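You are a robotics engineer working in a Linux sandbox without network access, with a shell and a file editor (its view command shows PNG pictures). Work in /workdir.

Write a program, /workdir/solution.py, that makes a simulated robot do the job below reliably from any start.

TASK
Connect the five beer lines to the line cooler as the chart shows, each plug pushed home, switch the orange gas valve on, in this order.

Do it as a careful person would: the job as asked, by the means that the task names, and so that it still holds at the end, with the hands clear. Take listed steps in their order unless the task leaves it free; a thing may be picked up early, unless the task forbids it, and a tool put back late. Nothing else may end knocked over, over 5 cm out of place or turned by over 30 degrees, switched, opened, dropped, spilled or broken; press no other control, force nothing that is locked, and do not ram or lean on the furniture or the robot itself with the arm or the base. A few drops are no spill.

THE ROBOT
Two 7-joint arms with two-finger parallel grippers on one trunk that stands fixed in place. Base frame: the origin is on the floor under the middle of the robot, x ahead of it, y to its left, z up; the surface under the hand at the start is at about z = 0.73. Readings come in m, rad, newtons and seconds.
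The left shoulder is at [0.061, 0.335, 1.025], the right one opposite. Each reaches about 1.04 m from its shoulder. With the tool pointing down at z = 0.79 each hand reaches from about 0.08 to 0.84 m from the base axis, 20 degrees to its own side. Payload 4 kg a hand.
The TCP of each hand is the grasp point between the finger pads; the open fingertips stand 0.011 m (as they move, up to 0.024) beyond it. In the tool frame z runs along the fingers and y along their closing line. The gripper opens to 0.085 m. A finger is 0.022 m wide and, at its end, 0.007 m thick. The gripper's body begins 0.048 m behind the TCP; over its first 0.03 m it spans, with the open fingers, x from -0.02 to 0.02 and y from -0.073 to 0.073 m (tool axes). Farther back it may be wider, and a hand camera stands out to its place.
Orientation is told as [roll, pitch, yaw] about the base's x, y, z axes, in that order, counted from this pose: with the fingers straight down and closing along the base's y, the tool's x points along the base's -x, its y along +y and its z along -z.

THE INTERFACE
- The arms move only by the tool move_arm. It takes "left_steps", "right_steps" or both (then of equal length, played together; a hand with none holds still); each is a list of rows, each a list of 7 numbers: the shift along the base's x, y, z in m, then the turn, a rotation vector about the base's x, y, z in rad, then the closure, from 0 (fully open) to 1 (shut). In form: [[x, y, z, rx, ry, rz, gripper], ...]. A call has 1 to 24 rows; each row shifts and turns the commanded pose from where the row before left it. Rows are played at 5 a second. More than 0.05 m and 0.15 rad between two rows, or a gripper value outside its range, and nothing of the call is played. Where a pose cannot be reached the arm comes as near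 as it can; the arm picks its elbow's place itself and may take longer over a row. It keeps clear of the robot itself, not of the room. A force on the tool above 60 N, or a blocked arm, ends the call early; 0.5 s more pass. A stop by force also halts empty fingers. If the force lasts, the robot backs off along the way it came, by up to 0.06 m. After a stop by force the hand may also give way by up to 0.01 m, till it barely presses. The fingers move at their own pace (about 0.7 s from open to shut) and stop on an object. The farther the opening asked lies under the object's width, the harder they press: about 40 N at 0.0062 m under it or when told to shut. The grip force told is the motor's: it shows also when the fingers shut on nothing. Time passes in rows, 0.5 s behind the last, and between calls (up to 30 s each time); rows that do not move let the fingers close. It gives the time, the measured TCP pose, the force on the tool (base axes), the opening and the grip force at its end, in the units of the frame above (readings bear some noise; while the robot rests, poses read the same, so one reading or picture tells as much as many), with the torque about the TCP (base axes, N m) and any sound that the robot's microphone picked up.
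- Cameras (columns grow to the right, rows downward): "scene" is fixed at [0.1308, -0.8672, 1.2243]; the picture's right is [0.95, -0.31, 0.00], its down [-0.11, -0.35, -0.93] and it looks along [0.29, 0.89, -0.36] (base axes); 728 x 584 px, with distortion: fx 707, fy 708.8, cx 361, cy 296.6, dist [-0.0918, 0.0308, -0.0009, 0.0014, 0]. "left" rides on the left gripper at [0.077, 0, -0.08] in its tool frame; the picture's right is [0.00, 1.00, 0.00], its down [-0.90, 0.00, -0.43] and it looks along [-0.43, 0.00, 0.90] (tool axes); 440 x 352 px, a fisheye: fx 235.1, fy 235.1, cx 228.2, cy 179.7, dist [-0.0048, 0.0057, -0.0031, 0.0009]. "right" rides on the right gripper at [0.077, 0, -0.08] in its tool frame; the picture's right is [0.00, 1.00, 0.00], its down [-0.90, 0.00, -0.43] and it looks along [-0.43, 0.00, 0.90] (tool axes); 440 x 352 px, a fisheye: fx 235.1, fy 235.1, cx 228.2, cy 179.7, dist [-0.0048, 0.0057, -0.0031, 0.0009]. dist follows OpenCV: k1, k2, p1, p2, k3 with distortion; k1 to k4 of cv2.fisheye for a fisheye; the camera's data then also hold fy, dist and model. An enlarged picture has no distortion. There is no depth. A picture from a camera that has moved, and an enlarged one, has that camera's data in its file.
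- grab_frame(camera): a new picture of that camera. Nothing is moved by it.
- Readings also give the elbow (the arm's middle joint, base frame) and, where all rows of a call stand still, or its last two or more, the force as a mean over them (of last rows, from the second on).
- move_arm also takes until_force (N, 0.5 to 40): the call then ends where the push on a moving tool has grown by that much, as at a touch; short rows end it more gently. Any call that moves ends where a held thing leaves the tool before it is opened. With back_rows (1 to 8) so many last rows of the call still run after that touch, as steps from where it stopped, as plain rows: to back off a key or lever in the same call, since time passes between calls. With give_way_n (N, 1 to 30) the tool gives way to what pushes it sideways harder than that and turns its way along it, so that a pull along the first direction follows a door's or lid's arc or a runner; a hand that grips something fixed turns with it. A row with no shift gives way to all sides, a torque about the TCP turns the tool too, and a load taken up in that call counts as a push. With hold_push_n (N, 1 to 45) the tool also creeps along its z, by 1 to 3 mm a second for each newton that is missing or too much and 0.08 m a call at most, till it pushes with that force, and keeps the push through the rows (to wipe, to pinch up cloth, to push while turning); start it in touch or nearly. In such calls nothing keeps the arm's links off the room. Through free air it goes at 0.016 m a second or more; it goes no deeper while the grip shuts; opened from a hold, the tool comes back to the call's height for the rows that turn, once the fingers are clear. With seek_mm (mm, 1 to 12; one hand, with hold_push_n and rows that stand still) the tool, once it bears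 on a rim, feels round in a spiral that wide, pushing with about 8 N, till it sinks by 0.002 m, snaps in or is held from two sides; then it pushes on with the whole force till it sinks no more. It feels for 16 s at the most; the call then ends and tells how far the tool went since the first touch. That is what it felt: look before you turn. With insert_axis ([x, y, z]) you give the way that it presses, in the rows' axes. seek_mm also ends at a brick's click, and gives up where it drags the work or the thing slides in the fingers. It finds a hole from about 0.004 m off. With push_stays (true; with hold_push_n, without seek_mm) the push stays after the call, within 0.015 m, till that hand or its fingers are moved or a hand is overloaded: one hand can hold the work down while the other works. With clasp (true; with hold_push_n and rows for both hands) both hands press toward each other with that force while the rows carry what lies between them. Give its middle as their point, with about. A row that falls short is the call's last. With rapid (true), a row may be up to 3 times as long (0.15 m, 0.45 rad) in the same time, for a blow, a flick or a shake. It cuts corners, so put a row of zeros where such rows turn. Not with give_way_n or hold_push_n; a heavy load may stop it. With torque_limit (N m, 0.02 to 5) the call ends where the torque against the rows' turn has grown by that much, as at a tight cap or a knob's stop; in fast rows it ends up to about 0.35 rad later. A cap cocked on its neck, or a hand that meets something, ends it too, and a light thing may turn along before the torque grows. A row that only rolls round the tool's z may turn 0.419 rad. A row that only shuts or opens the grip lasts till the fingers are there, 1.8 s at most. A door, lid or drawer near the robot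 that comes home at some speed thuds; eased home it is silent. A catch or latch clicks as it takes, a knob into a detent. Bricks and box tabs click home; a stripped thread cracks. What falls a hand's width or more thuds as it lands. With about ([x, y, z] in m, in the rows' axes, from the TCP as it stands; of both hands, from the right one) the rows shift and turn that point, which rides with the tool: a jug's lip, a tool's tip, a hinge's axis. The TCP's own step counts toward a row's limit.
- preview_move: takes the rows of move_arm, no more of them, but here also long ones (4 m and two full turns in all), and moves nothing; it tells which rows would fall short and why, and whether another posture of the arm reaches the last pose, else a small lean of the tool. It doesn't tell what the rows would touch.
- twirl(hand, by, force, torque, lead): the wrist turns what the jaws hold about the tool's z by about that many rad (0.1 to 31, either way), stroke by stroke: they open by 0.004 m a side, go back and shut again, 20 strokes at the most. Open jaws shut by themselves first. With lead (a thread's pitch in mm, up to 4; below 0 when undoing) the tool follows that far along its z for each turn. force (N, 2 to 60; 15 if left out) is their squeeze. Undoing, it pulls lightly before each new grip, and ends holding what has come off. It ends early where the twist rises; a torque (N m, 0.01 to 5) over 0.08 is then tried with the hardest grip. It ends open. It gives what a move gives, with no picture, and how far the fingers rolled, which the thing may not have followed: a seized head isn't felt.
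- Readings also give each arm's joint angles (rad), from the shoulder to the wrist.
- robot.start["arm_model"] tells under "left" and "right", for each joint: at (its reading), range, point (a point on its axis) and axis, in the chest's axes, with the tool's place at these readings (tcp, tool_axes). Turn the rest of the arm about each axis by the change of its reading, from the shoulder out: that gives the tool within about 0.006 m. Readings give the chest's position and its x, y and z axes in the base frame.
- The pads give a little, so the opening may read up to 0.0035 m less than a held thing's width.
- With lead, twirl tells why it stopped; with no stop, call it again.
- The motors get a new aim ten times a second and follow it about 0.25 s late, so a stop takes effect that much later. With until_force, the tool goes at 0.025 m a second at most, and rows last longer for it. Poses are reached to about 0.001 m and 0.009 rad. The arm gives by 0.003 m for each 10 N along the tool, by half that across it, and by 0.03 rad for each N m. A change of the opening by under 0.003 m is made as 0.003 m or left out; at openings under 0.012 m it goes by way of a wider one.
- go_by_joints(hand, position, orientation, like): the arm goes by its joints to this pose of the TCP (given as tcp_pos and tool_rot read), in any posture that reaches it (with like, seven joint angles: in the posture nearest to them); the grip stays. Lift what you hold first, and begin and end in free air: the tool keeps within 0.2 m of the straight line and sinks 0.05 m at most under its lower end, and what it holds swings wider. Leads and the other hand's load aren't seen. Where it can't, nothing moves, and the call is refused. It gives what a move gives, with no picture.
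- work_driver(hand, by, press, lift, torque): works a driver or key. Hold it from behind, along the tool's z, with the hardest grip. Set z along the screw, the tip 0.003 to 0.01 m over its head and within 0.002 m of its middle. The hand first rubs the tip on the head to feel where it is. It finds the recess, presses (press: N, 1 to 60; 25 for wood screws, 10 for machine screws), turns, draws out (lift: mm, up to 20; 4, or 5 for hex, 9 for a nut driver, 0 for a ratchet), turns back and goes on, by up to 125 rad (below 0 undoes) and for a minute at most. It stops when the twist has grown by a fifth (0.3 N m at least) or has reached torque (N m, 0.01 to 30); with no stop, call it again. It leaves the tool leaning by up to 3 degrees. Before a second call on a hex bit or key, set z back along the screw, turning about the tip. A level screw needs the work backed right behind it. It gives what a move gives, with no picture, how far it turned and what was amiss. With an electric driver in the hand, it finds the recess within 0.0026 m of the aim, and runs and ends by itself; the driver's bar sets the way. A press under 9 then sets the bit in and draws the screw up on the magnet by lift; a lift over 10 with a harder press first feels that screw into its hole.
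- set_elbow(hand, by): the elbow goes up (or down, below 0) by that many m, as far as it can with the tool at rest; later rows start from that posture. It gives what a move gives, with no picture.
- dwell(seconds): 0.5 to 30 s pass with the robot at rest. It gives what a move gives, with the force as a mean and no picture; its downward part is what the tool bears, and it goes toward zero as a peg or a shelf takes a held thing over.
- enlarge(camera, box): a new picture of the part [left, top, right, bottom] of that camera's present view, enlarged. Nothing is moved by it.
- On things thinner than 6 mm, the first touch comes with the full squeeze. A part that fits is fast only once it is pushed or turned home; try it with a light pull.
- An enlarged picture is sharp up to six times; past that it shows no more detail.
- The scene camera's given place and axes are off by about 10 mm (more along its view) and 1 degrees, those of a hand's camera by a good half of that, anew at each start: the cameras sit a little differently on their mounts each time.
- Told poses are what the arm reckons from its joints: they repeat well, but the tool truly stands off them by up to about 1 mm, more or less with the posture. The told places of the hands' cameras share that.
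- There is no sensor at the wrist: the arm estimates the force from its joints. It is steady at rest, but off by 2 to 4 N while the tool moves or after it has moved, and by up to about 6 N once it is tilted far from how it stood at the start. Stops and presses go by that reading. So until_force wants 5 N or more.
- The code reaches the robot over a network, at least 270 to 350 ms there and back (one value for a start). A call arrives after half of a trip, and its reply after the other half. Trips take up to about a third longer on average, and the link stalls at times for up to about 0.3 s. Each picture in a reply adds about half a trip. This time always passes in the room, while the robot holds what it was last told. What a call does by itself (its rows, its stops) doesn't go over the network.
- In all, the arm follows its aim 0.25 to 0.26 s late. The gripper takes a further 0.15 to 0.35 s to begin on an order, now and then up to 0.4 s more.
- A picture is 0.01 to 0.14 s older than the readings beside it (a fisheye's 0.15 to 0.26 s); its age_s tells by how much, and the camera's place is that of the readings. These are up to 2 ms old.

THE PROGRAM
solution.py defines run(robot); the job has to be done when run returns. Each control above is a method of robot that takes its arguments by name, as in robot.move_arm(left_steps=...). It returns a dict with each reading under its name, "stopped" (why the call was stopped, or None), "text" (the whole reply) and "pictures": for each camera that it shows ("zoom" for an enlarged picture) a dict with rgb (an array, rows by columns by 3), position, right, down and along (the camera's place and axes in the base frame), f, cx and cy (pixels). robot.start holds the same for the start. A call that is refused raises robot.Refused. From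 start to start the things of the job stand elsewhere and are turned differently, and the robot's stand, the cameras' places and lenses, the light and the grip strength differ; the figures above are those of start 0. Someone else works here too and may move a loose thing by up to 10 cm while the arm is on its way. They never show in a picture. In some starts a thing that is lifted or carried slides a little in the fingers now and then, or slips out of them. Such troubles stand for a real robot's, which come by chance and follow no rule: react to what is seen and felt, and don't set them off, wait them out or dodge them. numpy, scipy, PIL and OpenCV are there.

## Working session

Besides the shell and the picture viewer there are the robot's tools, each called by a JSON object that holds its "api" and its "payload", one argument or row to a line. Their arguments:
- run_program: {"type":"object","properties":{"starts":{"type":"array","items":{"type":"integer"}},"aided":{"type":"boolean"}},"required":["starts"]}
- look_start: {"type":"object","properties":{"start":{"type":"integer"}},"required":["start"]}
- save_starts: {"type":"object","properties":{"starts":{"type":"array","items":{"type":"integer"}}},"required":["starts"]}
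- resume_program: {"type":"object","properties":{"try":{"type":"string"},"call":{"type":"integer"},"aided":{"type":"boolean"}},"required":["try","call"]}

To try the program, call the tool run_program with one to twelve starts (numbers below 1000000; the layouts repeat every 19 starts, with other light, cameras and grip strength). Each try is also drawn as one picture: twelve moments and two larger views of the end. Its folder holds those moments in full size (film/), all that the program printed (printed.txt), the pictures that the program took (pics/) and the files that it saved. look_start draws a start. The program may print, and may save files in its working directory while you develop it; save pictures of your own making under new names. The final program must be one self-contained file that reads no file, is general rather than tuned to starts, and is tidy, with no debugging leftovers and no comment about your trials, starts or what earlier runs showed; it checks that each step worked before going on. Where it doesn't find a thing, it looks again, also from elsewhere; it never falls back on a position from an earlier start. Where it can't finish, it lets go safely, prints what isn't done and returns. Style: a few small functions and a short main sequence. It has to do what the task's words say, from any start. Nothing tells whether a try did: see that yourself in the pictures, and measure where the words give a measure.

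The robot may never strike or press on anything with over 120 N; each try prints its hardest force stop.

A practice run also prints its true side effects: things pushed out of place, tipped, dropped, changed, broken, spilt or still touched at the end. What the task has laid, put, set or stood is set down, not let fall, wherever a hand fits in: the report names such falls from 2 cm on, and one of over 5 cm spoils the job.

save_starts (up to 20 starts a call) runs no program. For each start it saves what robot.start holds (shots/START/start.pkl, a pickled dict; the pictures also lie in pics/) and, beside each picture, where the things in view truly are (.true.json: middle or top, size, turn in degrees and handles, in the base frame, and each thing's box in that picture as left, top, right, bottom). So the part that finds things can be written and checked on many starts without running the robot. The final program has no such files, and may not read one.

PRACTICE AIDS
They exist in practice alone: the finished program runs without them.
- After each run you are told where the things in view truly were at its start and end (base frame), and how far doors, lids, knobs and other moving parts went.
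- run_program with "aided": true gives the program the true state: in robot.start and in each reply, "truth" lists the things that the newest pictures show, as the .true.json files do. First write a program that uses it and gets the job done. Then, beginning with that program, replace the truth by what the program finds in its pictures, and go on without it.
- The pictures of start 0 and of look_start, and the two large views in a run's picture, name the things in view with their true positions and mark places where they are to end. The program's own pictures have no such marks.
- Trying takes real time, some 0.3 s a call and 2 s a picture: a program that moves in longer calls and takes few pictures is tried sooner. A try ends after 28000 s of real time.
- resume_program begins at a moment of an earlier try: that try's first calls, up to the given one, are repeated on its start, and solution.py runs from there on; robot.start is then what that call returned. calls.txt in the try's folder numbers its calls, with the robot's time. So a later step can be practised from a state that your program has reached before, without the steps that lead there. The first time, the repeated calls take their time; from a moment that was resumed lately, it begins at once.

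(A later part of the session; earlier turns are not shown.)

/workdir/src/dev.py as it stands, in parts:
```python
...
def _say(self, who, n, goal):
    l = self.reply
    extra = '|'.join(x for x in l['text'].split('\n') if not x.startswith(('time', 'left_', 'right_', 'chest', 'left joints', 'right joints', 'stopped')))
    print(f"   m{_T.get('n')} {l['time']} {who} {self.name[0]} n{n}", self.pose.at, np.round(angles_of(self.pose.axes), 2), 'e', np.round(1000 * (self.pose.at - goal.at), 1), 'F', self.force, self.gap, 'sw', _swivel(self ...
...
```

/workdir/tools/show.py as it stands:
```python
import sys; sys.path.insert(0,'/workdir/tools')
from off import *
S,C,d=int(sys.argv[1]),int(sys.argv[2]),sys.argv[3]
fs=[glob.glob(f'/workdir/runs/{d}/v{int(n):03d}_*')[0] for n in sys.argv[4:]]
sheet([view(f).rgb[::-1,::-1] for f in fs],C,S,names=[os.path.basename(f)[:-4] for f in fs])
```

```bash
cd /workdir; sed -i "s/'left joints', 'right joints', 'stopped')/'left joints', 'right joints', 'stopped', 'stops so far')/" src/dev.py; sed 's/stops so far: [0-9]*//' runs/008_start0/printed.txt | cut -c1-230 | head -120
```

```text
   m1 3.8 rearrange l n0 [0.3812 0.1759 1.0244] [-0.  0. -0.] e [ 0.7  0.5 -0.3] F [ 1.9  1.9 -0.6] 0.0852 sw 0.72 [-0.5  0.5 -1.5  1.7  0.6  1.4  2.1]  
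   m2 5.9 rearrange r n0 [ 0.3764 -0.1735  1.0242] [-0. -0.  0.] e [ 0.4  0.  -0.5] F [-1.1 -0.8  0.1] 0.0852 sw 0.73 [-0.5  0.5 -1.5  1.8  0.6  1.4  2.1]  
   m3 8.0 find_row l n6 [0.3696 0.1592 0.9608] [-0.   -0.    0.42] e [-0.4 -0.8  0.8] F [0.8 0.7 0.7] 0.0852 sw 0.3   
  PIC v001_find_row call 4
   m5 10.7 find_row r n6 [ 0.3695 -0.1597  0.9607] [0.01 0.   0.42] e [-0.5  0.3  0.7] F [-2.9 -1.3 -0.4] 0.0852 sw 0.33   
  PIC v002_find_row call 6
   m7 13.8 survey_row r n8 [ 0.5154 -0.1457  0.8976] [0.02 0.01 0.3 ] e [-0.  -0.7  0.4] F [-2.5 -0.2  0.5] 0.0852 sw 0.67   
  PIC v003_survey_row call 8
   m9 16.9 survey_row r n8 [ 0.5081 -0.1969  0.879 ] [0.02 0.45 0.4 ] e [-0.4 -0.4  0.5] F [-1.5 -1.1 -0.6] 0.0852 sw 0.71   
  PIC v004_survey_row call 10
   m11 20.3 survey_row r n10 [ 0.5122 -0.1876  0.8868] [0.52 0.   0.45] e [-0.2 -0.2  0.7] F [-1.8  0.4 -1. ] 0.0852 sw 0.76   
  PIC v005_survey_row call 12
   m13 24.3 survey_row r n9 [ 0.4734 -0.1523  0.8597] [0.02 0.   0.75] e [-0.5 -0.5  0.6] F [-1.5 -1.   0.4] 0.0852 sw 0.76   
  PIC v006_survey_row call 14
   m15 29.1 survey r n14 [ 0.3759 -0.494   1.0259] [-0.    0.   -0.01] e [-0.1 -0.5  1.2] F [-0.9  0.3 -0.2] 0.0852 sw 1.29   
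   m16 32.7 survey_row l n13 [ 0.5168 -0.1515  0.8964] [0.01 0.   0.3 ] e [-1.2 -1.   0.1] F [ 0.   3.6 -1.9] 0.0852 sw 0.8   
  PIC v007_survey_row call 17
   m18 35.9 survey_row l n9 [ 0.5092 -0.1868  0.8864] [ 0.5  -0.01  0.45] e [-1.5 -0.3  0.2] F [0.5 0.8 0.1] 0.0852 sw 0.69   
  PIC v008_survey_row call 19
   m20 39.2 survey_row l n9 [ 0.4723 -0.1511  0.8592] [ 0.01 -0.    0.75] e [-1.3 -0.6 -0. ] F [2.5 0.3 1.7] 0.0852 sw 0.53   
  PIC v009_survey_row call 21
   m22 42.6 survey_row l n9 [ 0.5091 -0.1149  0.8857] [-0.5  -0.01  0.46] e [-1.1 -0.5 -0.8] F [0.6 0.9 0. ] 0.0852 sw 0.8   
  PIC v010_survey_row call 23
   m24 46.5 survey_row l n12 [0.5082 0.1947 0.8972] [-0.02 -0.01  0.3 ] e [-1.2 -0.6 -0. ] F [ 0.1  0.8 -0.7] 0.0852 sw 0.67   
  PIC v011_survey_row call 25
   m26 49.8 survey_row l n8 [0.5058 0.141  0.8786] [-0.    0.45  0.4 ] e [-0.7 -0.9 -0.7] F [ 0.9  1.9 -0.6] 0.0852 sw 0.59   
  PIC v012_survey_row call 27
   m28 53.3 survey_row l n10 [0.5094 0.1521 0.8858] [ 0.5  -0.    0.45] e [-1.  -1.  -0.9] F [ 1.7  0.7 -0.6] 0.0852 sw 0.53   
  PIC v013_survey_row call 29
   m30 56.7 survey_row l n9 [0.4723 0.1887 0.8589] [-0.   -0.    0.75] e [-1.3 -0.5 -0.8] F [ 0.   0.2 -0.7] 0.0852 sw 0.52   
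  PIC v014_survey_row call 31
   m32 61.7 read_chart l n11 [0.4453 0.3887 0.9991] [ 0.35 -0.01  0.6 ] e [-1.3 -0.5 -0.9] F [3.  1.3 1.5] 0.0852 sw -0.06   
  PIC v015_read_chart call 33
  PIC v016_read_chart call 34
=== SOCKET green [ 0.5763 -0.2108  0.7696]
   m35 68.0 find_plug l n16 [ 0.4402 -0.0653  0.9366] [ 0.6  -0.   -0.25] e [-1.8 -1.4 -0.6] F [1.5 2.  0.5] 0.0236 sw 0.59 [ 0.3  0.8 -0.8  1.2  0.3  1.3  1.6]  
  PIC v017_find_plug call 36
  find_plug -> [ 0.4679 -0.0296  0.7372] yaw 82 rise 0.0 err [-0.4 -0.7 -1.8] tilt 92 of 2
   m37 72.8 close_in l n13 [ 0.4607 -0.0651  0.8256] [ 1.43 -0.    0.35] e [-2.4 -1.1 -1. ] F [1.3 2.  0.6] 0.0236 sw 0.26 [ 0.8  1.  -0.3  1.   0.5  1.4  0.6]  
  PIC v018_close_in call 38
  close_in -> [ 0.4676 -0.0297  0.7372] yaw 82 rise 0.8 err [-0.8 -0.8 -1.8] tilt 92 grasp [ 1.44 -0.    0.36] True
   m39 75.8 seize l n4 [ 0.4626 -0.0501  0.7836] [ 1.44 -0.01  0.37] e [-2.3 -0.6 -0.7] F [1.7 2.3 0.3] 0.0236 sw 0.24   
   m40 78.2 seize l n8 [ 0.464  -0.04    0.7564] [ 1.44 -0.    0.37] e [-2.3 -1.1  0.2] F [-0.8  0.9  2.2] 0.024 sw 0.24   
   m41 80.3 seize l n3 [ 0.4638 -0.0404  0.7566] [ 1.44 -0.    0.37] e [-2.5 -1.5  0.4] F [0.  0.8 3.3] 0.0148 sw 0.24   
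  seize -> (True, (0, 0.024))
  PIC v019_connect call 42
  measure_held -> [-0.0033  0.0005  0.0222] lean 0.346 d [0.1 0.5 0.1] -0.005 err [-0.6 -0.5 -0.9] tilt 92
   m43 95.3 carry l n23 [ 0.508  -0.2134  0.7882] [-0.   -0.    0.35] e [-1.7 -2.1 -1.2] F [-1.   1.7  0.7] 0.0148 sw 0.48 [ 0.8  1.1 -0.5  1.   0.9  1.1  1.7]  
  PIC v020_connect call 44
  measure_held -> [-0.0045  0.0003  0.0233] lean 0.327 d [-1.3 -0.2  1.1] -0.020 err [ 1.2 -0.2 -2.1] tilt 92
HELD Plug(at=array([-0.0033,  0.0005,  0.0222]), axis=array([-0.9406,  0.    ,  0.3396])) Plug(at=array([-0.0045,  0.0003,  0.0233]), axis=array([-0.947 ,  0.    ,  0.3212]))
HOLE [0.  0.3 0.5]
   m45 97.5 connect l n3 [ 0.5299 -0.2128  0.7888] [-0.   -0.    0.35] e [-1.8 -1.8 -1.1] F [-0.4  1.8  0.8] 0.0148 sw 0.5   
   m46 99.9 push_home l n5 [ 0.535  -0.2129  0.7876] [-0.01  0.    0.34] e [-6.7 -1.9 -2.3] F [-0.7 -0.1  1.5] 0.0148 sw 0.5  stopped in row 5 (left hand): the force on the tool changed by as much as was asked; the c 
RIM
   m47 100.9 push_home l n1 [ 0.5351 -0.2136  0.7883] [-0.01  0.    0.34] e [-2.9 -0.3  0.6] F [-4.8  0.6  1.7] 0.0148 sw 0.5   
   m48 102.0 push_home l n1 [ 0.5352 -0.2138  0.7884] [-0.    0.    0.34] e [-5.8 -0.3  0.5] F [-9.7  3.5  3. ] 0.0148 sw 0.5   
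   m49 103.1 push_home l n1 [ 0.5352 -0.2138  0.7885] [-0.    0.01  0.34] e [-8.8 -0.6  0.1] F [-13.    4.7   4. ] 0.0148 sw 0.51   
   m50 104.1 push_home l n1 [ 0.5353 -0.2138  0.7887] [-0.01  0.    0.33] e [-11.7  -1.2  -0.3] F [-17.2   5.2   5. ] 0.0148 sw 0.51   
   m51 105.2 push_home l n1 [ 0.5353 -0.2139  0.789 ] [-0.01  0.01  0.33] e [-14.7  -2.   -0.8] F [-20.8   6.    5.4] 0.0148 sw 0.51   
   m52 106.5 push_home l n1 [ 0.5354 -0.2138  0.7892] [-0.01  0.01  0.32] e [-17.6  -2.7  -1.6] F [-23.2   5.5   4.6] 0.0148 sw 0.52   
   m53 107.6 push_home l n1 [ 0.5355 -0.2139  0.7893] [-0.01  0.01  0.32] e [-20.5  -3.6  -2.2] F [-27.8   7.6   5.4] 0.0148 sw 0.52   
   m54 108.7 push_home l n1 [ 0.5358 -0.2137  0.7892] [-0.01  0.01  0.31] e [-23.2  -4.5  -3.2] F [-29.8   6.6   4.5] 0.0148 sw 0.53   
   m55 109.8 push_home l n1 [ 0.5377 -0.2136  0.7884] [-0.01  0.01  0.31] e [-24.3  -5.4  -4.8] F [-31.    6.7   3.2] 0.0148 sw 0.53   
   m56 111.0 push_home l n1 [ 0.5388 -0.2139  0.7884] [-0.01  0.    0.31] e [-26.2  -6.6  -5.3] F [-32.7   7.2   3.3] 0.0148 sw 0.53   
   m57 112.0 push_home l n1 [ 0.5389 -0.214   0.7887] [-0.01 -0.    0.3 ] e [-29.1  -7.8  -5.5] F [-31.5   6.9   2.1] 0.0148 sw 0.53   
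   m58 113.1 push_home l n1 [ 0.5391 -0.2138  0.789 ] [-0.   -0.    0.29] e [-31.9  -8.6  -5.4] F [-32.3   7.9   2.9] 0.0148 sw 0.53   
   m59 114.7 push_home l n1 [ 0.5391 -0.215   0.7901] [-0.   -0.01  0.28] e [-34.9 -11.1  -4.7] F [-1.2  2.   1.1] 0.0148 sw 0.54  stopped in row 1 (left hand): the arm was blocked; the commanded pose is now the measured  
   m60 115.8 push_home l n1 [ 0.5391 -0.2144  0.7889] [-0.   -0.01  0.28] e [-3.   0.6 -1.3] F [-4.6  2.2  1.4] 0.0148 sw 0.54   
   m61 116.8 push_home l n1 [ 0.5392 -0.2149  0.7887] [-0.   -0.01  0.27] e [-5.9 -0.  -1.6] F [-7.8  2.6  2.6] 0.0148 sw 0.54   
   m62 117.9 push_home l n1 [ 0.5393 -0.2149  0.7888] [-0.   -0.    0.27] e [-8.8 -0.2 -1.8] F [-11.    3.6   2.8] 0.0148 sw 0.55   
   m63 119.1 push_home l n1 [ 0.5393 -0.2153  0.7887] [-0.01 -0.    0.27] e [-11.8  -0.9  -2.3] F [-15.5   5.2   3.5] 0.0148 sw 0.55   
   m64 120.2 push_home l n1 [ 0.5394 -0.2153  0.7888] [-0.01 -0.    0.26] e [-14.7  -1.6  -2.8] F [-19.4   6.3   3.8] 0.0148 sw 0.56   
   m65 121.2 push_home l n1 [ 0.5395 -0.2152  0.7889] [-0.01 -0.    0.26] e [-17.6  -2.4  -3.3] F [-21.7   5.9   3.9] 0.0148 sw 0.56   
   m66 122.3 push_home l n1 [ 0.5396 -0.2152  0.7891] [-0.01 -0.    0.25] e [-20.5  -3.2  -3.7] F [-26.2   5.7   4.5] 0.0148 sw 0.56   
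   m67 123.4 push_home l n1 [ 0.5397 -0.2152  0.7892] [-0.01  0.    0.25] e [-23.4  -4.   -4.3] F [-29.4   7.    5. ] 0.0148 sw 0.57   
   m68 124.5 push_home l n1 [ 0.5397 -0.2154  0.7894] [-0.01 -0.    0.24] e [-26.4  -5.2  -5. ] F [-31.8   7.9   5.3] 0.0148 sw 0.57   
   m69 125.5 push_home l n1 [ 0.5399 -0.2154  0.7897] [-0.01 -0.01  0.23] e [-29.2  -6.5  -5.6] F [-31.6   7.9   4.9] 0.0148 sw 0.57   
   m70 126.6 push_home l n1 [ 0.5401 -0.2156  0.7898] [-0.   -0.01  0.22] e [-32.   -7.9  -6.3] F [-31.8  10.5   5.4] 0.0148 sw 0.57   
   m71 128.2 push_home l n1 [ 0.5405 -0.215   0.7906] [-0.01 -0.02  0.21] e [-34.6  -9.   -6.4] F [-2.6  2.8 -0.1] 0.0148 sw 0.58  stopped in row 1 (left hand): the arm was blocked; the commanded pose is now the measured  
   m72 129.4 push_home l n1 [ 0.5404 -0.2158  0.7897] [-0.01 -0.02  0.21] e [-3.1 -1.  -0.7] F [-4.9  3.6  1.7] 0.0148 sw 0.58   
   m73 130.4 push_home l n1 [ 0.5405 -0.216   0.7895] [-0.01 -0.01  0.2 ] e [-6.  -1.6 -1.1] F [-9.   4.9  2.5] 0.0148 sw 0.59   
   m74 131.6 push_home l n1 [ 0.5406 -0.216   0.7897] [-0.01 -0.01  0.2 ] e [-8.9 -2.2 -1.2] F [-11.8   6.3   2.9] 0.0148 sw 0.59   
   m75 132.6 push_home l n1 [ 0.5407 -0.216   0.7898] [-0.01 -0.01  0.19] e [-11.8  -3.1  -1.6] F [-16.    6.7   3.8] 0.0148 sw 0.59   
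   m76 133.7 push_home l n1 [ 0.5408 -0.2159  0.7899] [-0.01 -0.01  0.19] e [-14.7  -4.   -2.1] F [-18.8   6.3   4. ] 0.0148 sw 0.6   
   m77 134.8 push_home l n1 [ 0.5409 -0.2158  0.7901] [-0.02 -0.01  0.18] e [-17.6  -4.8  -2.5] F [-22.3   6.2   3.6] 0.0148 sw 0.6   
   m78 136.0 push_home l n1 [ 0.541  -0.2158  0.7904] [-0.02 -0.01  0.18] e [-20.5  -5.6  -2.8] F [-27.1   8.5   4.6] 0.0148 sw 0.6   
   m79 137.1 push_home l n1 [ 0.5411 -0.2156  0.7905] [-0.02 -0.01  0.17] e [-23.4  -6.8  -3.4] F [-29.2   6.6   3.7] 0.0148 sw 0.61   
   m80 138.2 push_home l n1 [ 0.5412 -0.2156  0.7906] [-0.02 -0.01  0.17] e [-26.3  -7.7  -3.9] F [-31.4   7.1   4.5] 0.0148 sw 0.61   
   m81 139.3 push_home l n1 [ 0.5414 -0.2157  0.7909] [-0.02 -0.01  0.16] e [-29.1  -8.9  -4.3] F [-31.5   7.    3.8] 0.0148 sw 0.61   
   m82 140.4 push_home l n1 [ 0.5415 -0.2157  0.7911] [-0.02 -0.02  0.15] e [-32.   -9.9  -4.7] F [-32.5   7.6   3.9] 0.0148 sw 0.61   
   m83 141.5 push_home l n1 [ 0.542  -0.2158  0.7916] [-0.01 -0.02  0.14] e [-34.5 -11.2  -4.9] F [-34.    9.5   4.1] 0.0148 sw 0.62   
   m84 143.1 push_home l n1 [ 0.5422 -0.2157  0.7917] [-0.01 -0.03  0.13] e [-37.3 -12.6  -5.4] F [-1.1  2.2  1.1] 0.0148 sw 0.63  stopped in row 1 (left hand): the arm was blocked; the commanded pose is now the measured  
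   m85 144.1 push_home l n1 [ 0.5423 -0.2159  0.7914] [-0.01 -0.03  0.12] e [-2.9 -0.3 -0.4] F [-3.4  2.6  1.5] 0.0148 sw 0.63   
   m86 145.2 push_home l n1 [ 0.5423 -0.2167  0.7911] [-0.01 -0.02  0.12] e [-5.9 -1.2 -0.8] F [-7.4  4.7  2.3] 0.0148 sw 0.64   
   m87 146.3 push_home l n1 [ 0.5424 -0.2168  0.7911] [-0.01 -0.02  0.11] e [-8.8 -1.9 -1.1] F [-10.2   5.    2.8] 0.0148 sw 0.65   
   m88 147.4 push_home l n1 [ 0.5425 -0.2168  0.7911] [-0.02 -0.02  0.11] e [-11.7  -2.6  -1.5] F [-15.    5.7   3.6] 0.0148 sw 0.64   
   m89 148.4 push_home l n1 [ 0.5426 -0.2169  0.7911] [-0.02 -0.02  0.1 ] e [-14.6  -3.4  -2.1] F [-17.3   4.7   3.1] 0.0148 sw 0.65   
   m90 149.5 push_home l n1 [ 0.5428 -0.2172  0.791 ] [-0.02 -0.02  0.1 ] e [-17.4  -4.3  -2.6] F [-22.1   7.2   4.5] 0.0148 sw 0.66   
   m91 150.6 push_home l n1 [ 0.5429 -0.2172  0.7908] [-0.03 -0.02  0.09] e [-20.3  -5.4  -3.6] F [-24.8   6.    3.1] 0.0148 sw 0.65   
   m92 151.6 push_home l n1 [ 0.5431 -0.2173  0.7908] [-0.03 -0.02  0.09] e [-23.1  -6.3  -4. ] F [-28.8   6.2   3.3] 0.0148 sw 0.65   
   m93 152.8 push_home l n1 [ 0.5433 -0.2174  0.7907] [-0.03 -0.02  0.08] e [-25.9  -7.3  -4.6] F [-32.6   5.7   3.5] 0.0148 sw 0.67   
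   m94 153.9 push_home l n1 [ 0.5437 -0.2177  0.7911] [-0.03 -0.02  0.07] e [-28.5  -8.4  -4.8] F [-33.8   6.9   4.1] 0.0148 sw 0.67   
   m95 154.9 push_home l n1 [ 0.5438 -0.218   0.7909] [-0.03 -0.03  0.07] e [-31.4  -9.7  -5.6] F [-35.6   7.9   4.8] 0.0148 sw 0.67   
   m96 156.0 push_home l n1 [ 0.5441 -0.2184  0.7898] [-0.03 -0.03  0.07] e [-34.1 -11.3  -7.5] F [-34.4   7.9   4.9] 0.0148 sw 0.66   
   m97 157.1 push_home l n1 [ 0.5446 -0.2189  0.7882] [-0.03 -0.03  0.08] e [-36.6 -13.   -9.9] F [-48.4   6.7   9.6] 0.0148 sw 0.65   
   m98 158.1 connect l n1 [ 0.5456 -0.2188  0.789 ] [-0.03 -0.03  0.09] e [1.  0.1 0.8] F [-1.3  0.2  0. ] 0.0148 sw 0.65   
   m99 159.9 let_go l n3 [ 0.5451 -0.2196  0.7882] [-0.02 -0.03  0.08] e [ 0.5 -0.7  0. ] F [ 0.4  2.1 -0.7] 0.0244 sw 0.65   
   m100 161.7 let_go l n4 [ 0.5406 -0.2177  0.8376] [-0.02 -0.05  0.1 ] e [-0.2 -0.4 -0.4] F [1.1 1.4 0.4] 0.0244 sw 0.64   
  PIC v021_connect call 101
HOME [23.1 -0.1  0. ] 0.293
   m102 165.3 find_plug l n10 [ 0.4839 -0.0373  0.9444] [ 0.6  -0.   -0.25] e [ 0.2 -0.6 -0.2] F [ 0.6  0.3 -0.6] 0.0244 sw 0.58 [ 0.3  0.8 -0.7  1.1  0.3  1.4  1.7]  
  PIC v022_find_plug call 103
  find_plug -> [ 0.459  -0.1011  0.7372] yaw 66 rise 0.0 err [-0.9  0.5 -0.8] tilt 90 of 2
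   m104 169.8 close_in l n11 [ 0.4447 -0.1327  0.8267] [ 1.15 -0.    0.35] e [-0.1  0.   0.1] F [1.3 2.8 0.4] 0.0244 sw 0.29 [ 0.9  1.1 -0.3  0.9  0.5  1.4  0.8]  
  PIC v023_close_in call 105
  close_in -> [ 0.459  -0.1013  0.7372] yaw 66 rise -0.8 err [-1.   0.3 -0.9] tilt 90 grasp [1.15 0.   0.34] True
   m106 172.8 seize l n4 [ 0.4516 -0.1181  0.7844] [ 1.16 -0.    0.34] e [ 0.1  0.1 -0.1] F [ 3.3  1.4 -0.5] 0.0192 sw 0.28   
   m107 175.4 seize l n8 [ 0.4552 -0.1089  0.7565] [ 1.16 -0.    0.34] e [-0.3  0.3  0.3] F [0.9 0.3 0.4] 0.0192 sw 0.28   
   m108 177.5 seize l n3 [ 0.4552 -0.1092  0.7569] [ 1.16 -0.    0.34] e [-0.3 -0.   0.7] F [1.  0.2 0.8] 0.0148 sw 0.28   
```

```bash
cd /workdir; python3 tools/show.py 500 3 008_start0 17 18 19 20 21 22;  sed 's/stops so far: [0-9]*//' runs/008_start0/printed.txt | cut -c1-230 | sed -n 121,175p
```

```text
  seize -> (True, (0, 0.019))
  PIC v024_connect call 109
  measure_held -> [-0.0012  0.0003  0.022 ] lean 0.350 d [0.5 0.3 0.4] -0.004 err [-0.7  0.2 -0.5] tilt 90
   m110 189.5 carry l n19 [ 0.5119 -0.2118  0.7902] [0.   0.   0.35] e [ 0.3 -0.7  0.4] F [-1.  2.  1.] 0.0148 sw 0.48 [ 0.8  1.1 -0.5  1.   0.9  1.1  1.7]  
  PIC v025_connect call 111
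  measure_held -> [-0.001   0.0001  0.0218] lean 0.355 d [ 0.1 -0.2 -0.2] 0.005 err [-0.6 -0.7 -0.9] tilt 91
HELD Plug(at=array([-0.0012,  0.0003,  0.022 ]), axis=array([-0.9393,  0.    ,  0.343 ])) Plug(at=array([-0.001 ,  0.0001,  0.0218]), axis=array([-0.9375,  0.    ,  0.348 ]))
HOLE [0.  0.3 0.4]
   m112 191.6 connect l n3 [ 0.5341 -0.2112  0.7909] [-0.   -0.    0.35] e [ 0.5 -0.4  0.7] F [0.9 1.2 1.2] 0.0148 sw 0.48   
   m113 193.6 push_home l n5 [ 0.5372 -0.212   0.7908] [-0.    0.    0.35] e [-6.4 -1.2  0.6] F [0.7 2.4 1.3] 0.0148 sw 0.5  stopped in row 5 (left hand): the force on the tool changed by as much as was asked; the c 
RIM
   m114 194.8 push_home l n1 [ 0.5371 -0.2123  0.7908] [-0.    0.    0.34] e [-3.1 -0.5 -0. ] F [-3.7  2.5  1.5] 0.0148 sw 0.49   
   m115 195.9 push_home l n1 [ 0.5371 -0.2123  0.7908] [-0.01  0.    0.34] e [-6.1 -0.8 -0.1] F [-7.   3.2  2.6] 0.0148 sw 0.49   
   m116 197.0 push_home l n1 [ 0.5372 -0.2127  0.7906] [-0.01  0.    0.34] e [-9.  -1.6 -0.6] F [-11.5   4.3   2.1] 0.0148 sw 0.5   
   m117 198.1 push_home l n1 [ 0.5373 -0.2127  0.7907] [-0.01  0.    0.34] e [-11.9  -2.2  -0.6] F [-15.    5.8   3.3] 0.0148 sw 0.5   
   m118 199.3 push_home l n1 [ 0.5374 -0.2127  0.7909] [-0.01  0.    0.33] e [-14.8  -3.1  -0.9] F [-19.3   6.7   4.6] 0.0148 sw 0.51   
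   m119 200.4 push_home l n1 [ 0.5374 -0.2126  0.791 ] [-0.01  0.    0.33] e [-17.8  -4.1  -1.4] F [-21.1   5.5   3.8] 0.0148 sw 0.51   
   m120 201.5 push_home l n1 [ 0.5375 -0.2125  0.7911] [-0.02  0.    0.32] e [-20.7  -4.9  -1.9] F [-25.3   6.    5. ] 0.0148 sw 0.52   
   m121 202.6 push_home l n1 [ 0.5377 -0.2124  0.791 ] [-0.02  0.    0.32] e [-23.5  -5.7  -2.7] F [-28.6   5.8   4.3] 0.0148 sw 0.51   
   m122 203.6 push_home l n1 [ 0.5379 -0.2128  0.7903] [-0.02  0.    0.31] e [-26.3  -7.1  -4. ] F [-31.    6.3   3.5] 0.0148 sw 0.52   
   m123 204.7 push_home l n1 [ 0.5381 -0.2128  0.7904] [-0.02  0.    0.3 ] e [-29.1  -8.1  -4.4] F [-31.2   5.5   3.1] 0.0148 sw 0.52   
   m124 205.7 push_home l n1 [ 0.5384 -0.2129  0.7905] [-0.02 -0.    0.29] e [-31.8  -9.   -4.7] F [-32.2   6.4   3.8] 0.0148 sw 0.52   
   m125 207.3 push_home l n1 [ 0.5386 -0.2132  0.7906] [-0.01 -0.01  0.29] e [-34.6 -10.4  -5.1] F [-0.7  2.3  1.3] 0.0148 sw 0.53  stopped in row 1 (left hand): the arm was blocked; the commanded pose is now the measured  
   m126 208.4 push_home l n1 [ 0.5387 -0.2132  0.7907] [-0.01 -0.01  0.28] e [-2.9 -0.2  0.1] F [-4.9  2.4  2.5] 0.0148 sw 0.53   
   m127 209.5 push_home l n1 [ 0.5388 -0.2133  0.7908] [-0.01 -0.    0.28] e [-5.8 -0.6 -0.1] F [-9.5  4.4  3.6] 0.0148 sw 0.54   
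   m128 210.6 push_home l n1 [ 0.5388 -0.2133  0.7909] [-0.02 -0.    0.27] e [-8.8 -1.2 -0.5] F [-12.5   5.2   4.5] 0.0148 sw 0.54   
   m129 211.6 push_home l n1 [ 0.5389 -0.2132  0.7911] [-0.02 -0.    0.27] e [-11.7  -1.9  -0.9] F [-16.1   5.7   5.1] 0.0148 sw 0.55   
   m130 212.7 push_home l n1 [ 0.5393 -0.2132  0.7913] [-0.02 -0.    0.27] e [-14.3  -2.8  -1.5] F [-20.6   6.6   6.2] 0.0148 sw 0.54   
   m131 213.8 push_home l n1 [ 0.5394 -0.2131  0.7914] [-0.02 -0.    0.26] e [-17.2  -3.8  -2.4] F [-23.5   5.4   5.5] 0.0148 sw 0.55   
   m132 214.9 push_home l n1 [ 0.5395 -0.2132  0.7916] [-0.02 -0.    0.25] e [-20.1  -4.7  -3.1] F [-27.    7.    4.4] 0.0148 sw 0.56   
   m133 216.1 push_home l n1 [ 0.5396 -0.213   0.7917] [-0.03 -0.    0.25] e [-23.   -5.7  -3.6] F [-29.4   5.9   4.6] 0.0148 sw 0.56   
   m134 217.2 push_home l n1 [ 0.5398 -0.2131  0.7917] [-0.02 -0.    0.24] e [-25.8  -6.7  -4.3] F [-31.3   5.5   5.5] 0.0148 sw 0.56   
   m135 218.2 push_home l n1 [ 0.5399 -0.2131  0.7914] [-0.02 -0.01  0.23] e [-28.7  -7.6  -5.4] F [-30.7   5.6   5.2] 0.0148 sw 0.56   
   m136 219.3 push_home l n1 [ 0.5401 -0.2131  0.7914] [-0.02 -0.01  0.23] e [-31.5  -8.4  -6.2] F [-31.5   5.4   4.7] 0.0148 sw 0.56   
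   m137 220.9 push_home l n1 [ 0.5404 -0.2133  0.7919] [-0.02 -0.02  0.21] e [-34.2  -9.5  -6.4] F [-2.3  3.6  1. ] 0.0148 sw 0.57  stopped in row 1 (left hand): the arm was blocked; the commanded pose is now the measured  
   m138 221.9 push_home l n1 [ 0.5407 -0.2136  0.7918] [-0.02 -0.01  0.21] e [-2.7 -0.8 -0.1] F [-5.5  4.7  2. ] 0.0148 sw 0.58   
   m139 223.1 push_home l n1 [ 0.5408 -0.2136  0.7919] [-0.02 -0.01  0.2 ] e [-5.6 -1.5 -0.1] F [-9.8  5.1  3.1] 0.0148 sw 0.58   
   m140 224.1 push_home l n1 [ 0.5408 -0.2135  0.792 ] [-0.02 -0.01  0.2 ] e [-8.6 -2.2 -0.4] F [-12.4   4.2   3.1] 0.0148 sw 0.58   
   m141 225.2 push_home l n1 [ 0.5409 -0.2135  0.7922] [-0.02 -0.01  0.2 ] e [-11.5  -2.8  -0.6] F [-17.3   6.4   5.2] 0.0148 sw 0.58   
   m142 226.3 push_home l n1 [ 0.541  -0.2134  0.7923] [-0.02 -0.01  0.19] e [-14.4  -3.7  -1.3] F [-20.4   6.1   4.3] 0.0148 sw 0.59   
   m143 227.4 push_home l n1 [ 0.541  -0.2132  0.7922] [-0.03 -0.01  0.19] e [-17.4  -4.5  -2. ] F [-24.7   6.5   6.1] 0.0148 sw 0.59   
   m144 228.5 push_home l n1 [ 0.5411 -0.2131  0.7924] [-0.03 -0.01  0.18] e [-20.3  -5.4  -2.8] F [-26.6   5.5   5.2] 0.0148 sw 0.6   
   m145 229.6 push_home l n1 [ 0.5412 -0.2131  0.7926] [-0.03 -0.01  0.18] e [-23.2  -6.3  -3.4] F [-31.2   7.2   5.6] 0.0148 sw 0.6   
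   m146 230.8 push_home l n1 [ 0.5413 -0.2131  0.7927] [-0.03 -0.01  0.17] e [-26.1  -7.5  -4.2] F [-33.2   6.5   4.8] 0.0148 sw 0.6   
   m147 231.8 push_home l n1 [ 0.5416 -0.2131  0.7932] [-0.03 -0.01  0.16] e [-28.8  -8.5  -4.4] F [-34.3   7.1   5.7] 0.0148 sw 0.61   
   m148 232.9 push_home l n1 [ 0.5418 -0.213   0.7934] [-0.03 -0.02  0.15] e [-31.6  -9.6  -5.1] F [-34.4   6.3   4.6] 0.0148 sw 0.6   
   m149 234.5 push_home l n1 [ 0.542  -0.2132  0.7942] [-0.02 -0.02  0.14] e [-34.4 -10.8  -5. ] F [-3.5  1.3  0.5] 0.0148 sw 0.61  stopped in row 1 (left hand): the arm was blocked; the commanded pose is now the measured  
   m150 235.5 push_home l n1 [ 0.542  -0.2138  0.7937] [-0.02 -0.02  0.14] e [-3.  -0.6 -0.4] F [-6.4  1.9  1.3] 0.0148 sw 0.62   
   m151 236.6 push_home l n1 [ 0.5422 -0.2142  0.7937] [-0.03 -0.02  0.13] e [-5.8 -1.2 -0.4] F [-11.7   3.4   4. ] 0.0148 sw 0.63   
   m152 237.7 push_home l n1 [ 0.5423 -0.2146  0.7939] [-0.03 -0.02  0.13] e [-8.7 -2.  -0.7] F [-14.    3.6   3.6] 0.0148 sw 0.63   
   m153 238.8 push_home l n1 [ 0.5424 -0.2146  0.794 ] [-0.03 -0.02  0.12] e [-11.6  -2.5  -1.1] F [-18.    4.5   4.5] 0.0148 sw 0.63   
   m154 239.9 push_home l n1 [ 0.5425 -0.2147  0.7941] [-0.03 -0.01  0.11] e [-14.5  -3.2  -1.7] F [-22.5   6.    5.6] 0.0148 sw 0.63   
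   m155 241.0 push_home l n1 [ 0.5426 -0.2146  0.7942] [-0.03 -0.01  0.11] e [-17.4  -4.1  -2.5] F [-25.    4.9   4.2] 0.0148 sw 0.64   
   m156 242.1 push_home l n1 [ 0.5427 -0.2146  0.7944] [-0.03 -0.01  0.11] e [-20.3  -4.8  -2.9] F [-30.    6.    5.5] 0.0148 sw 0.64   
   m157 243.1 push_home l n1 [ 0.5427 -0.2142  0.7942] [-0.04 -0.01  0.1 ] e [-23.3  -5.4  -3.9] F [-31.9   5.2   4.1] 0.0148 sw 0.65   
```

View /workdir/v/a.png

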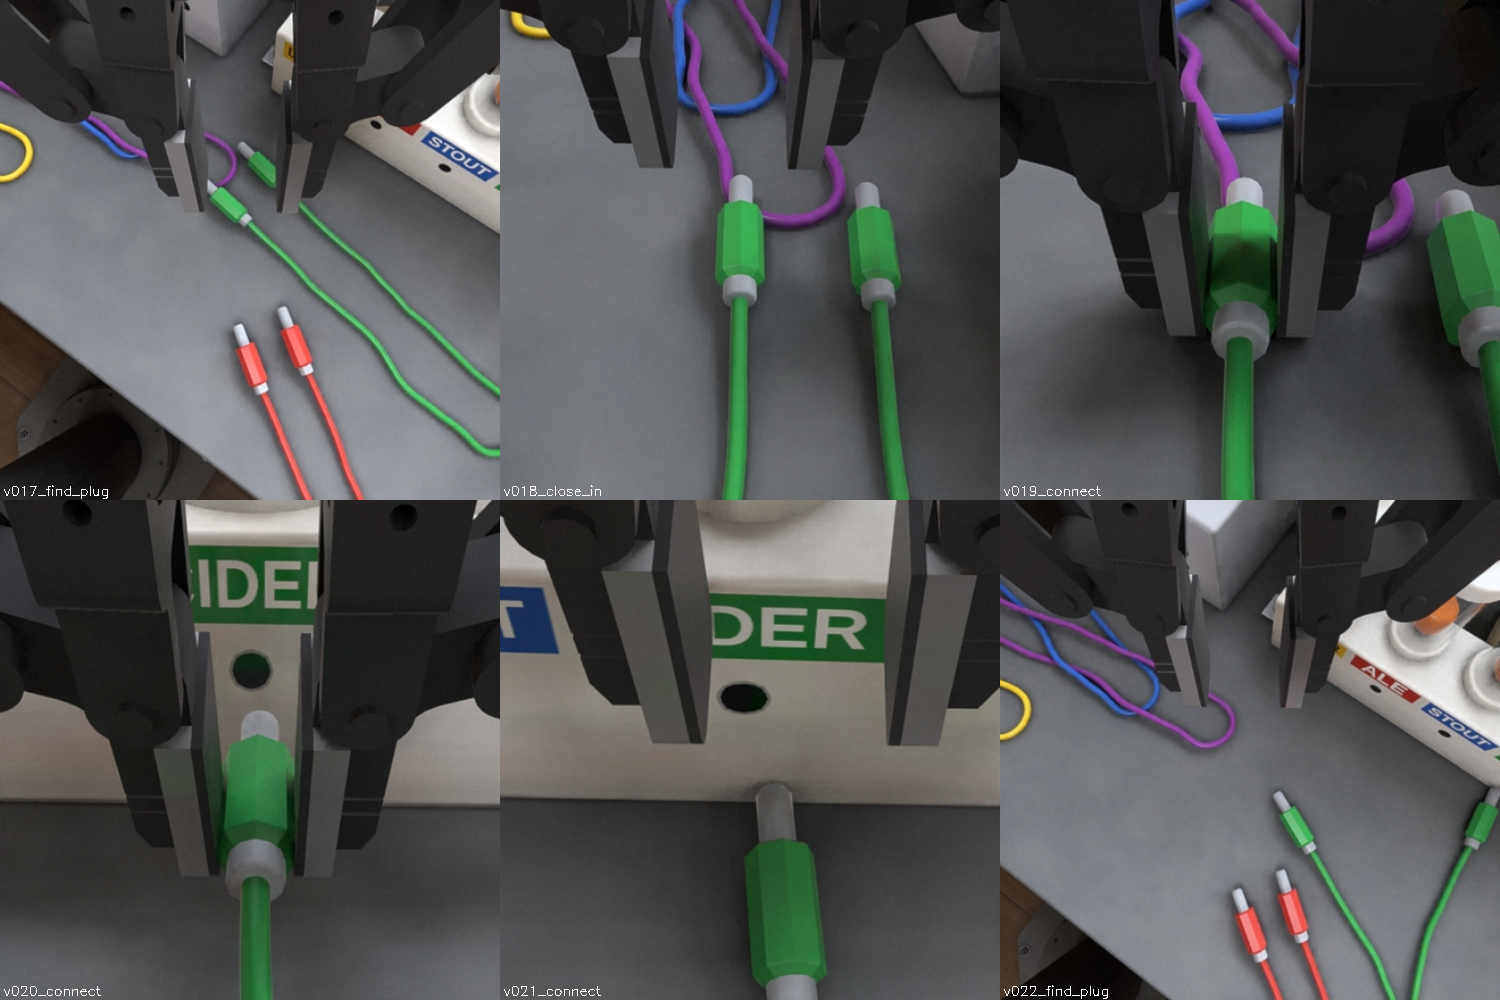

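```bash
cd /workdir; cat > solution.py <<'E'
import numpy as np
np.set_printoptions(precision=4,suppress=True,linewidth=200)
def run(robot):
    print(list(robot.start.keys()))
    def mv(rows,tag='',**k):
        r=robot.move_arm(left_steps=[[*map(float,x),0,0,0,1] for x in rows],**k)
        extra='|'.join(x for x in r['text'].split('\n') if not x.startswith(('time','left_','right_','chest','left joints','right joints','stops so')))
        print(tag,r['time'],np.array(r['left_tcp_pos']),np.array(r['left_tool_rot']),r['left_wrist_force'],extra[:400]); return np.array(r['left_tcp_pos'])
    Z=[0,0,0]
    p=mv([Z]*2)
    def goto(g):
        nonlocal p
        for _ in range(2):
            d=np.array(g)-p; p=mv([d/2,d/2,Z,Z],'goto')
    for dy,dz in ((0,0),(.002,0),(0,-.0025),(-.003,.002)):
        goto([0.533,-0.2108+dy,0.7892+dz])
        p=mv([Z]*2,f'SEEK {dy} {dz}',hold_push_n=10,seek_mm=4,insert_axis=[1,0,0])
        p=mv([[-.006,0,0]]*4+[Z]*2,'back')
    goto([0.533,-0.2108,0.7892])
    p=mv([Z]*2,f'SEEK full',hold_push_n=40,seek_mm=4,insert_axis=[1,0,0])
    p=mv([Z]*2,'rest')
    r=robot.grab_frame(camera='left'); print([ (t['name'],t['centre']) for t in r['truth'] if 'green plug' in t['name']])
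E
```

```text
(no output)
```

{"api": "resume_program", "payload": {
  "try": "008_start0",
  "call": 111,
  "aided": true
}}

```text
start 0: the program ran to its end; ended at 275 s after 22 calls; force stops 0; side effects: cider line b is still touched; picture: runs/009_start0/film.png
truly, at the start (base frame, m): yellow line middle [0.392, 0.254, 0.733]; yellow plug middle [0.349, 0.398, 0.737], turned -154.0 degrees; yellow plug middle [0.382, 0.412, 0.737], turned 28.0 degrees; red line middle [0.312, -0.253, 0.728]; red plug middle [0.38, -0.111, 0.737], turned -34.0 degrees; red plug middle [0.41, -0.131, 0.737], turned -33.0 degrees; blue line middle [0.494, 0.179, 0.734]; blue plug middle [0.509, 0.333, 0.737], turned 166.0 degrees; blue plug middle [0.543, 0.33, 0.737], turned 163.0 degrees; green line middle [0.463, -0.182, 0.733]; green plug middle [0.469, -0.024, 0.739], turned 115.0 degrees; green plug middle [0.511, -0.031, 0.737], turned -4.0 degrees; purple line middle [0.474, 0.11, 0.735]; purple plug middle [0.427, 0.265, 0.737], turned -166.0 degrees; purple plug middle [0.46, 0.262, 0.738], turned -59.0 degrees; orange gas valve middle [0.472, -0.361, 0.784], turned to 0.0 degrees (shut 0.0, open 90.0)
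truly, at the end (base frame, m): yellow line middle [0.392, 0.254, 0.733]; yellow plug middle [0.349, 0.398, 0.737], turned -154.0 degrees; yellow plug middle [0.382, 0.412, 0.737], turned 28.0 degrees; red line middle [0.309, -0.25, 0.727]; red plug middle [0.38, -0.111, 0.737], turned -33.0 degrees; red plug middle [0.409, -0.13, 0.738], turned -36.0 degrees; blue line middle [0.494, 0.179, 0.734]; blue plug middle [0.509, 0.333, 0.738], turned 166.0 degrees; blue plug middle [0.543, 0.33, 0.737], turned 168.0 degrees; green line middle [0.406, -0.229, 0.745]; green plug middle [0.551, -0.216, 0.738], turned 171.0 degrees; green plug middle [0.567, -0.21, 0.77], turned 87.0 degrees; purple line middle [0.474, 0.111, 0.736]; purple plug middle [0.427, 0.265, 0.738], turned -165.0 degrees; purple plug middle [0.461, 0.263, 0.738], turned -147.0 degrees; orange gas valve middle [0.472, -0.361, 0.784], turned to 0.0 degrees (shut 0.0, open 90.0)
truly, parts that move: orange gas valve turns from 0 (shut) to 90 (open) degrees: 0 at the start, 0 to 0 on the way, 0 at the end
08.7 [ 0.552  -0.2108  0.7902] [-0.009 -0.302  0.014] [-1.1, 2.2, -0.2] the left tool went since the first touch: [0.0055, 0.0, 0.0012]|stopped in row 2 (left hand): it sank and bears again, or is held from two sides; the commanded pose is now the measured one
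back 210.8 [ 0.5285 -0.2108  0.7904] [-0.009 -0.302  0.012] [2.3, 1.2, 0.6] 
goto 212.4 [ 0.5328 -0.2088  0.7886] [-0.009 -0.302  0.012] [0.0, 1.7, 1.4] 
goto 214.1 [ 0.5326 -0.209   0.7899] [-0.009 -0.302  0.012] [-0.6, 0.9, 0.7] 
SEEK 0.002 0 230.8 [ 0.5531 -0.2092  0.7897] [-0.084 -0.288  0.026] [-2.5, 1.1, 0.4] the left tool went since the first touch: [0.0056, 0.0016, -0.0006]|heard: snap|stopped in row 2 (left hand): it sank and bears again, or is held from two sides; the commanded pose is now the measured one
back 232.8 [ 0.5287 -0.2093  0.7898] [-0.084 -0.29   0.026] [0.6, 2.7, 0.0] heard: pop
goto 234.5 [ 0.5336 -0.2105  0.7868] [-0.084 -0.29   0.026] [-0.3, 1.6, -0.6] 
goto 236.2 [ 0.5328 -0.2104  0.7871] [-0.084 -0.29   0.026] [0.2, 1.2, -0.7] 
SEEK 0 -0.0025 244.8 [ 0.5481 -0.2094  0.7911] [-0.073 -0.257  0.026] [-2.0, 3.4, -2.4] the left tool went since the first touch: [0.0098, 0.0024, 0.005]|stopped in row 2 (left hand): it sank and bears again, or is held from two sides; the commanded pose is now the measured one
back 246.8 [ 0.5241 -0.2095  0.7918] [-0.07  -0.251  0.026] [1.4, 2.0, -1.1] 
goto 248.5 [ 0.5332 -0.2132  0.7909] [-0.07  -0.251  0.026] [-0.6, 0.6, -0.6] 
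goto 250.2 [ 0.5327 -0.2143  0.7906] [-0.07  -0.251  0.026] [0.2, 0.3, -0.1] 
SEEK -0.003 0.002 258.1 [ 0.5455 -0.2097  0.7935] [-0.061 -0.218  0.026] [-1.7, 1.4, -0.2] the left tool went since the first touch: [0.0063, 0.0052, 0.0025]|stopped in row 2 (left hand): it sank and bears again, or is held from two sides; the commanded pose is now the measured one
back 260.1 [ 0.5208 -0.2095  0.793 ] [-0.059 -0.218  0.026] [0.3, 2.5, 0.5] 
goto 261.8 [ 0.5333 -0.2108  0.7892] [-0.061 -0.218  0.026] [0.9, 1.4, 1.5] 
goto 263.5 [ 0.5333 -0.2109  0.7893] [-0.061 -0.218  0.026] [0.9, 1.4, 1.6] 
SEEK full 273.2 [ 0.5575 -0.2113  0.7892] [ 0.015 -0.221  0.01 ] [-3.1, 3.1, 0.9] the left tool went since the first touch: [0.0177, 0.0003, -0.0007]|heard: snap|stopped in row 2 (left hand): it sank and bears again, or is held from two sides; the commanded pose is now the measured one
rest 274.5 [ 0.5575 -0.2114  0.7892] [ 0.015 -0.22   0.01 ] [-0.3, 1.1, -0.2] 
[('green plug', [0.551, -0.216, 0.738]), ('green plug', [0.567, -0.21, 0.77])]
```

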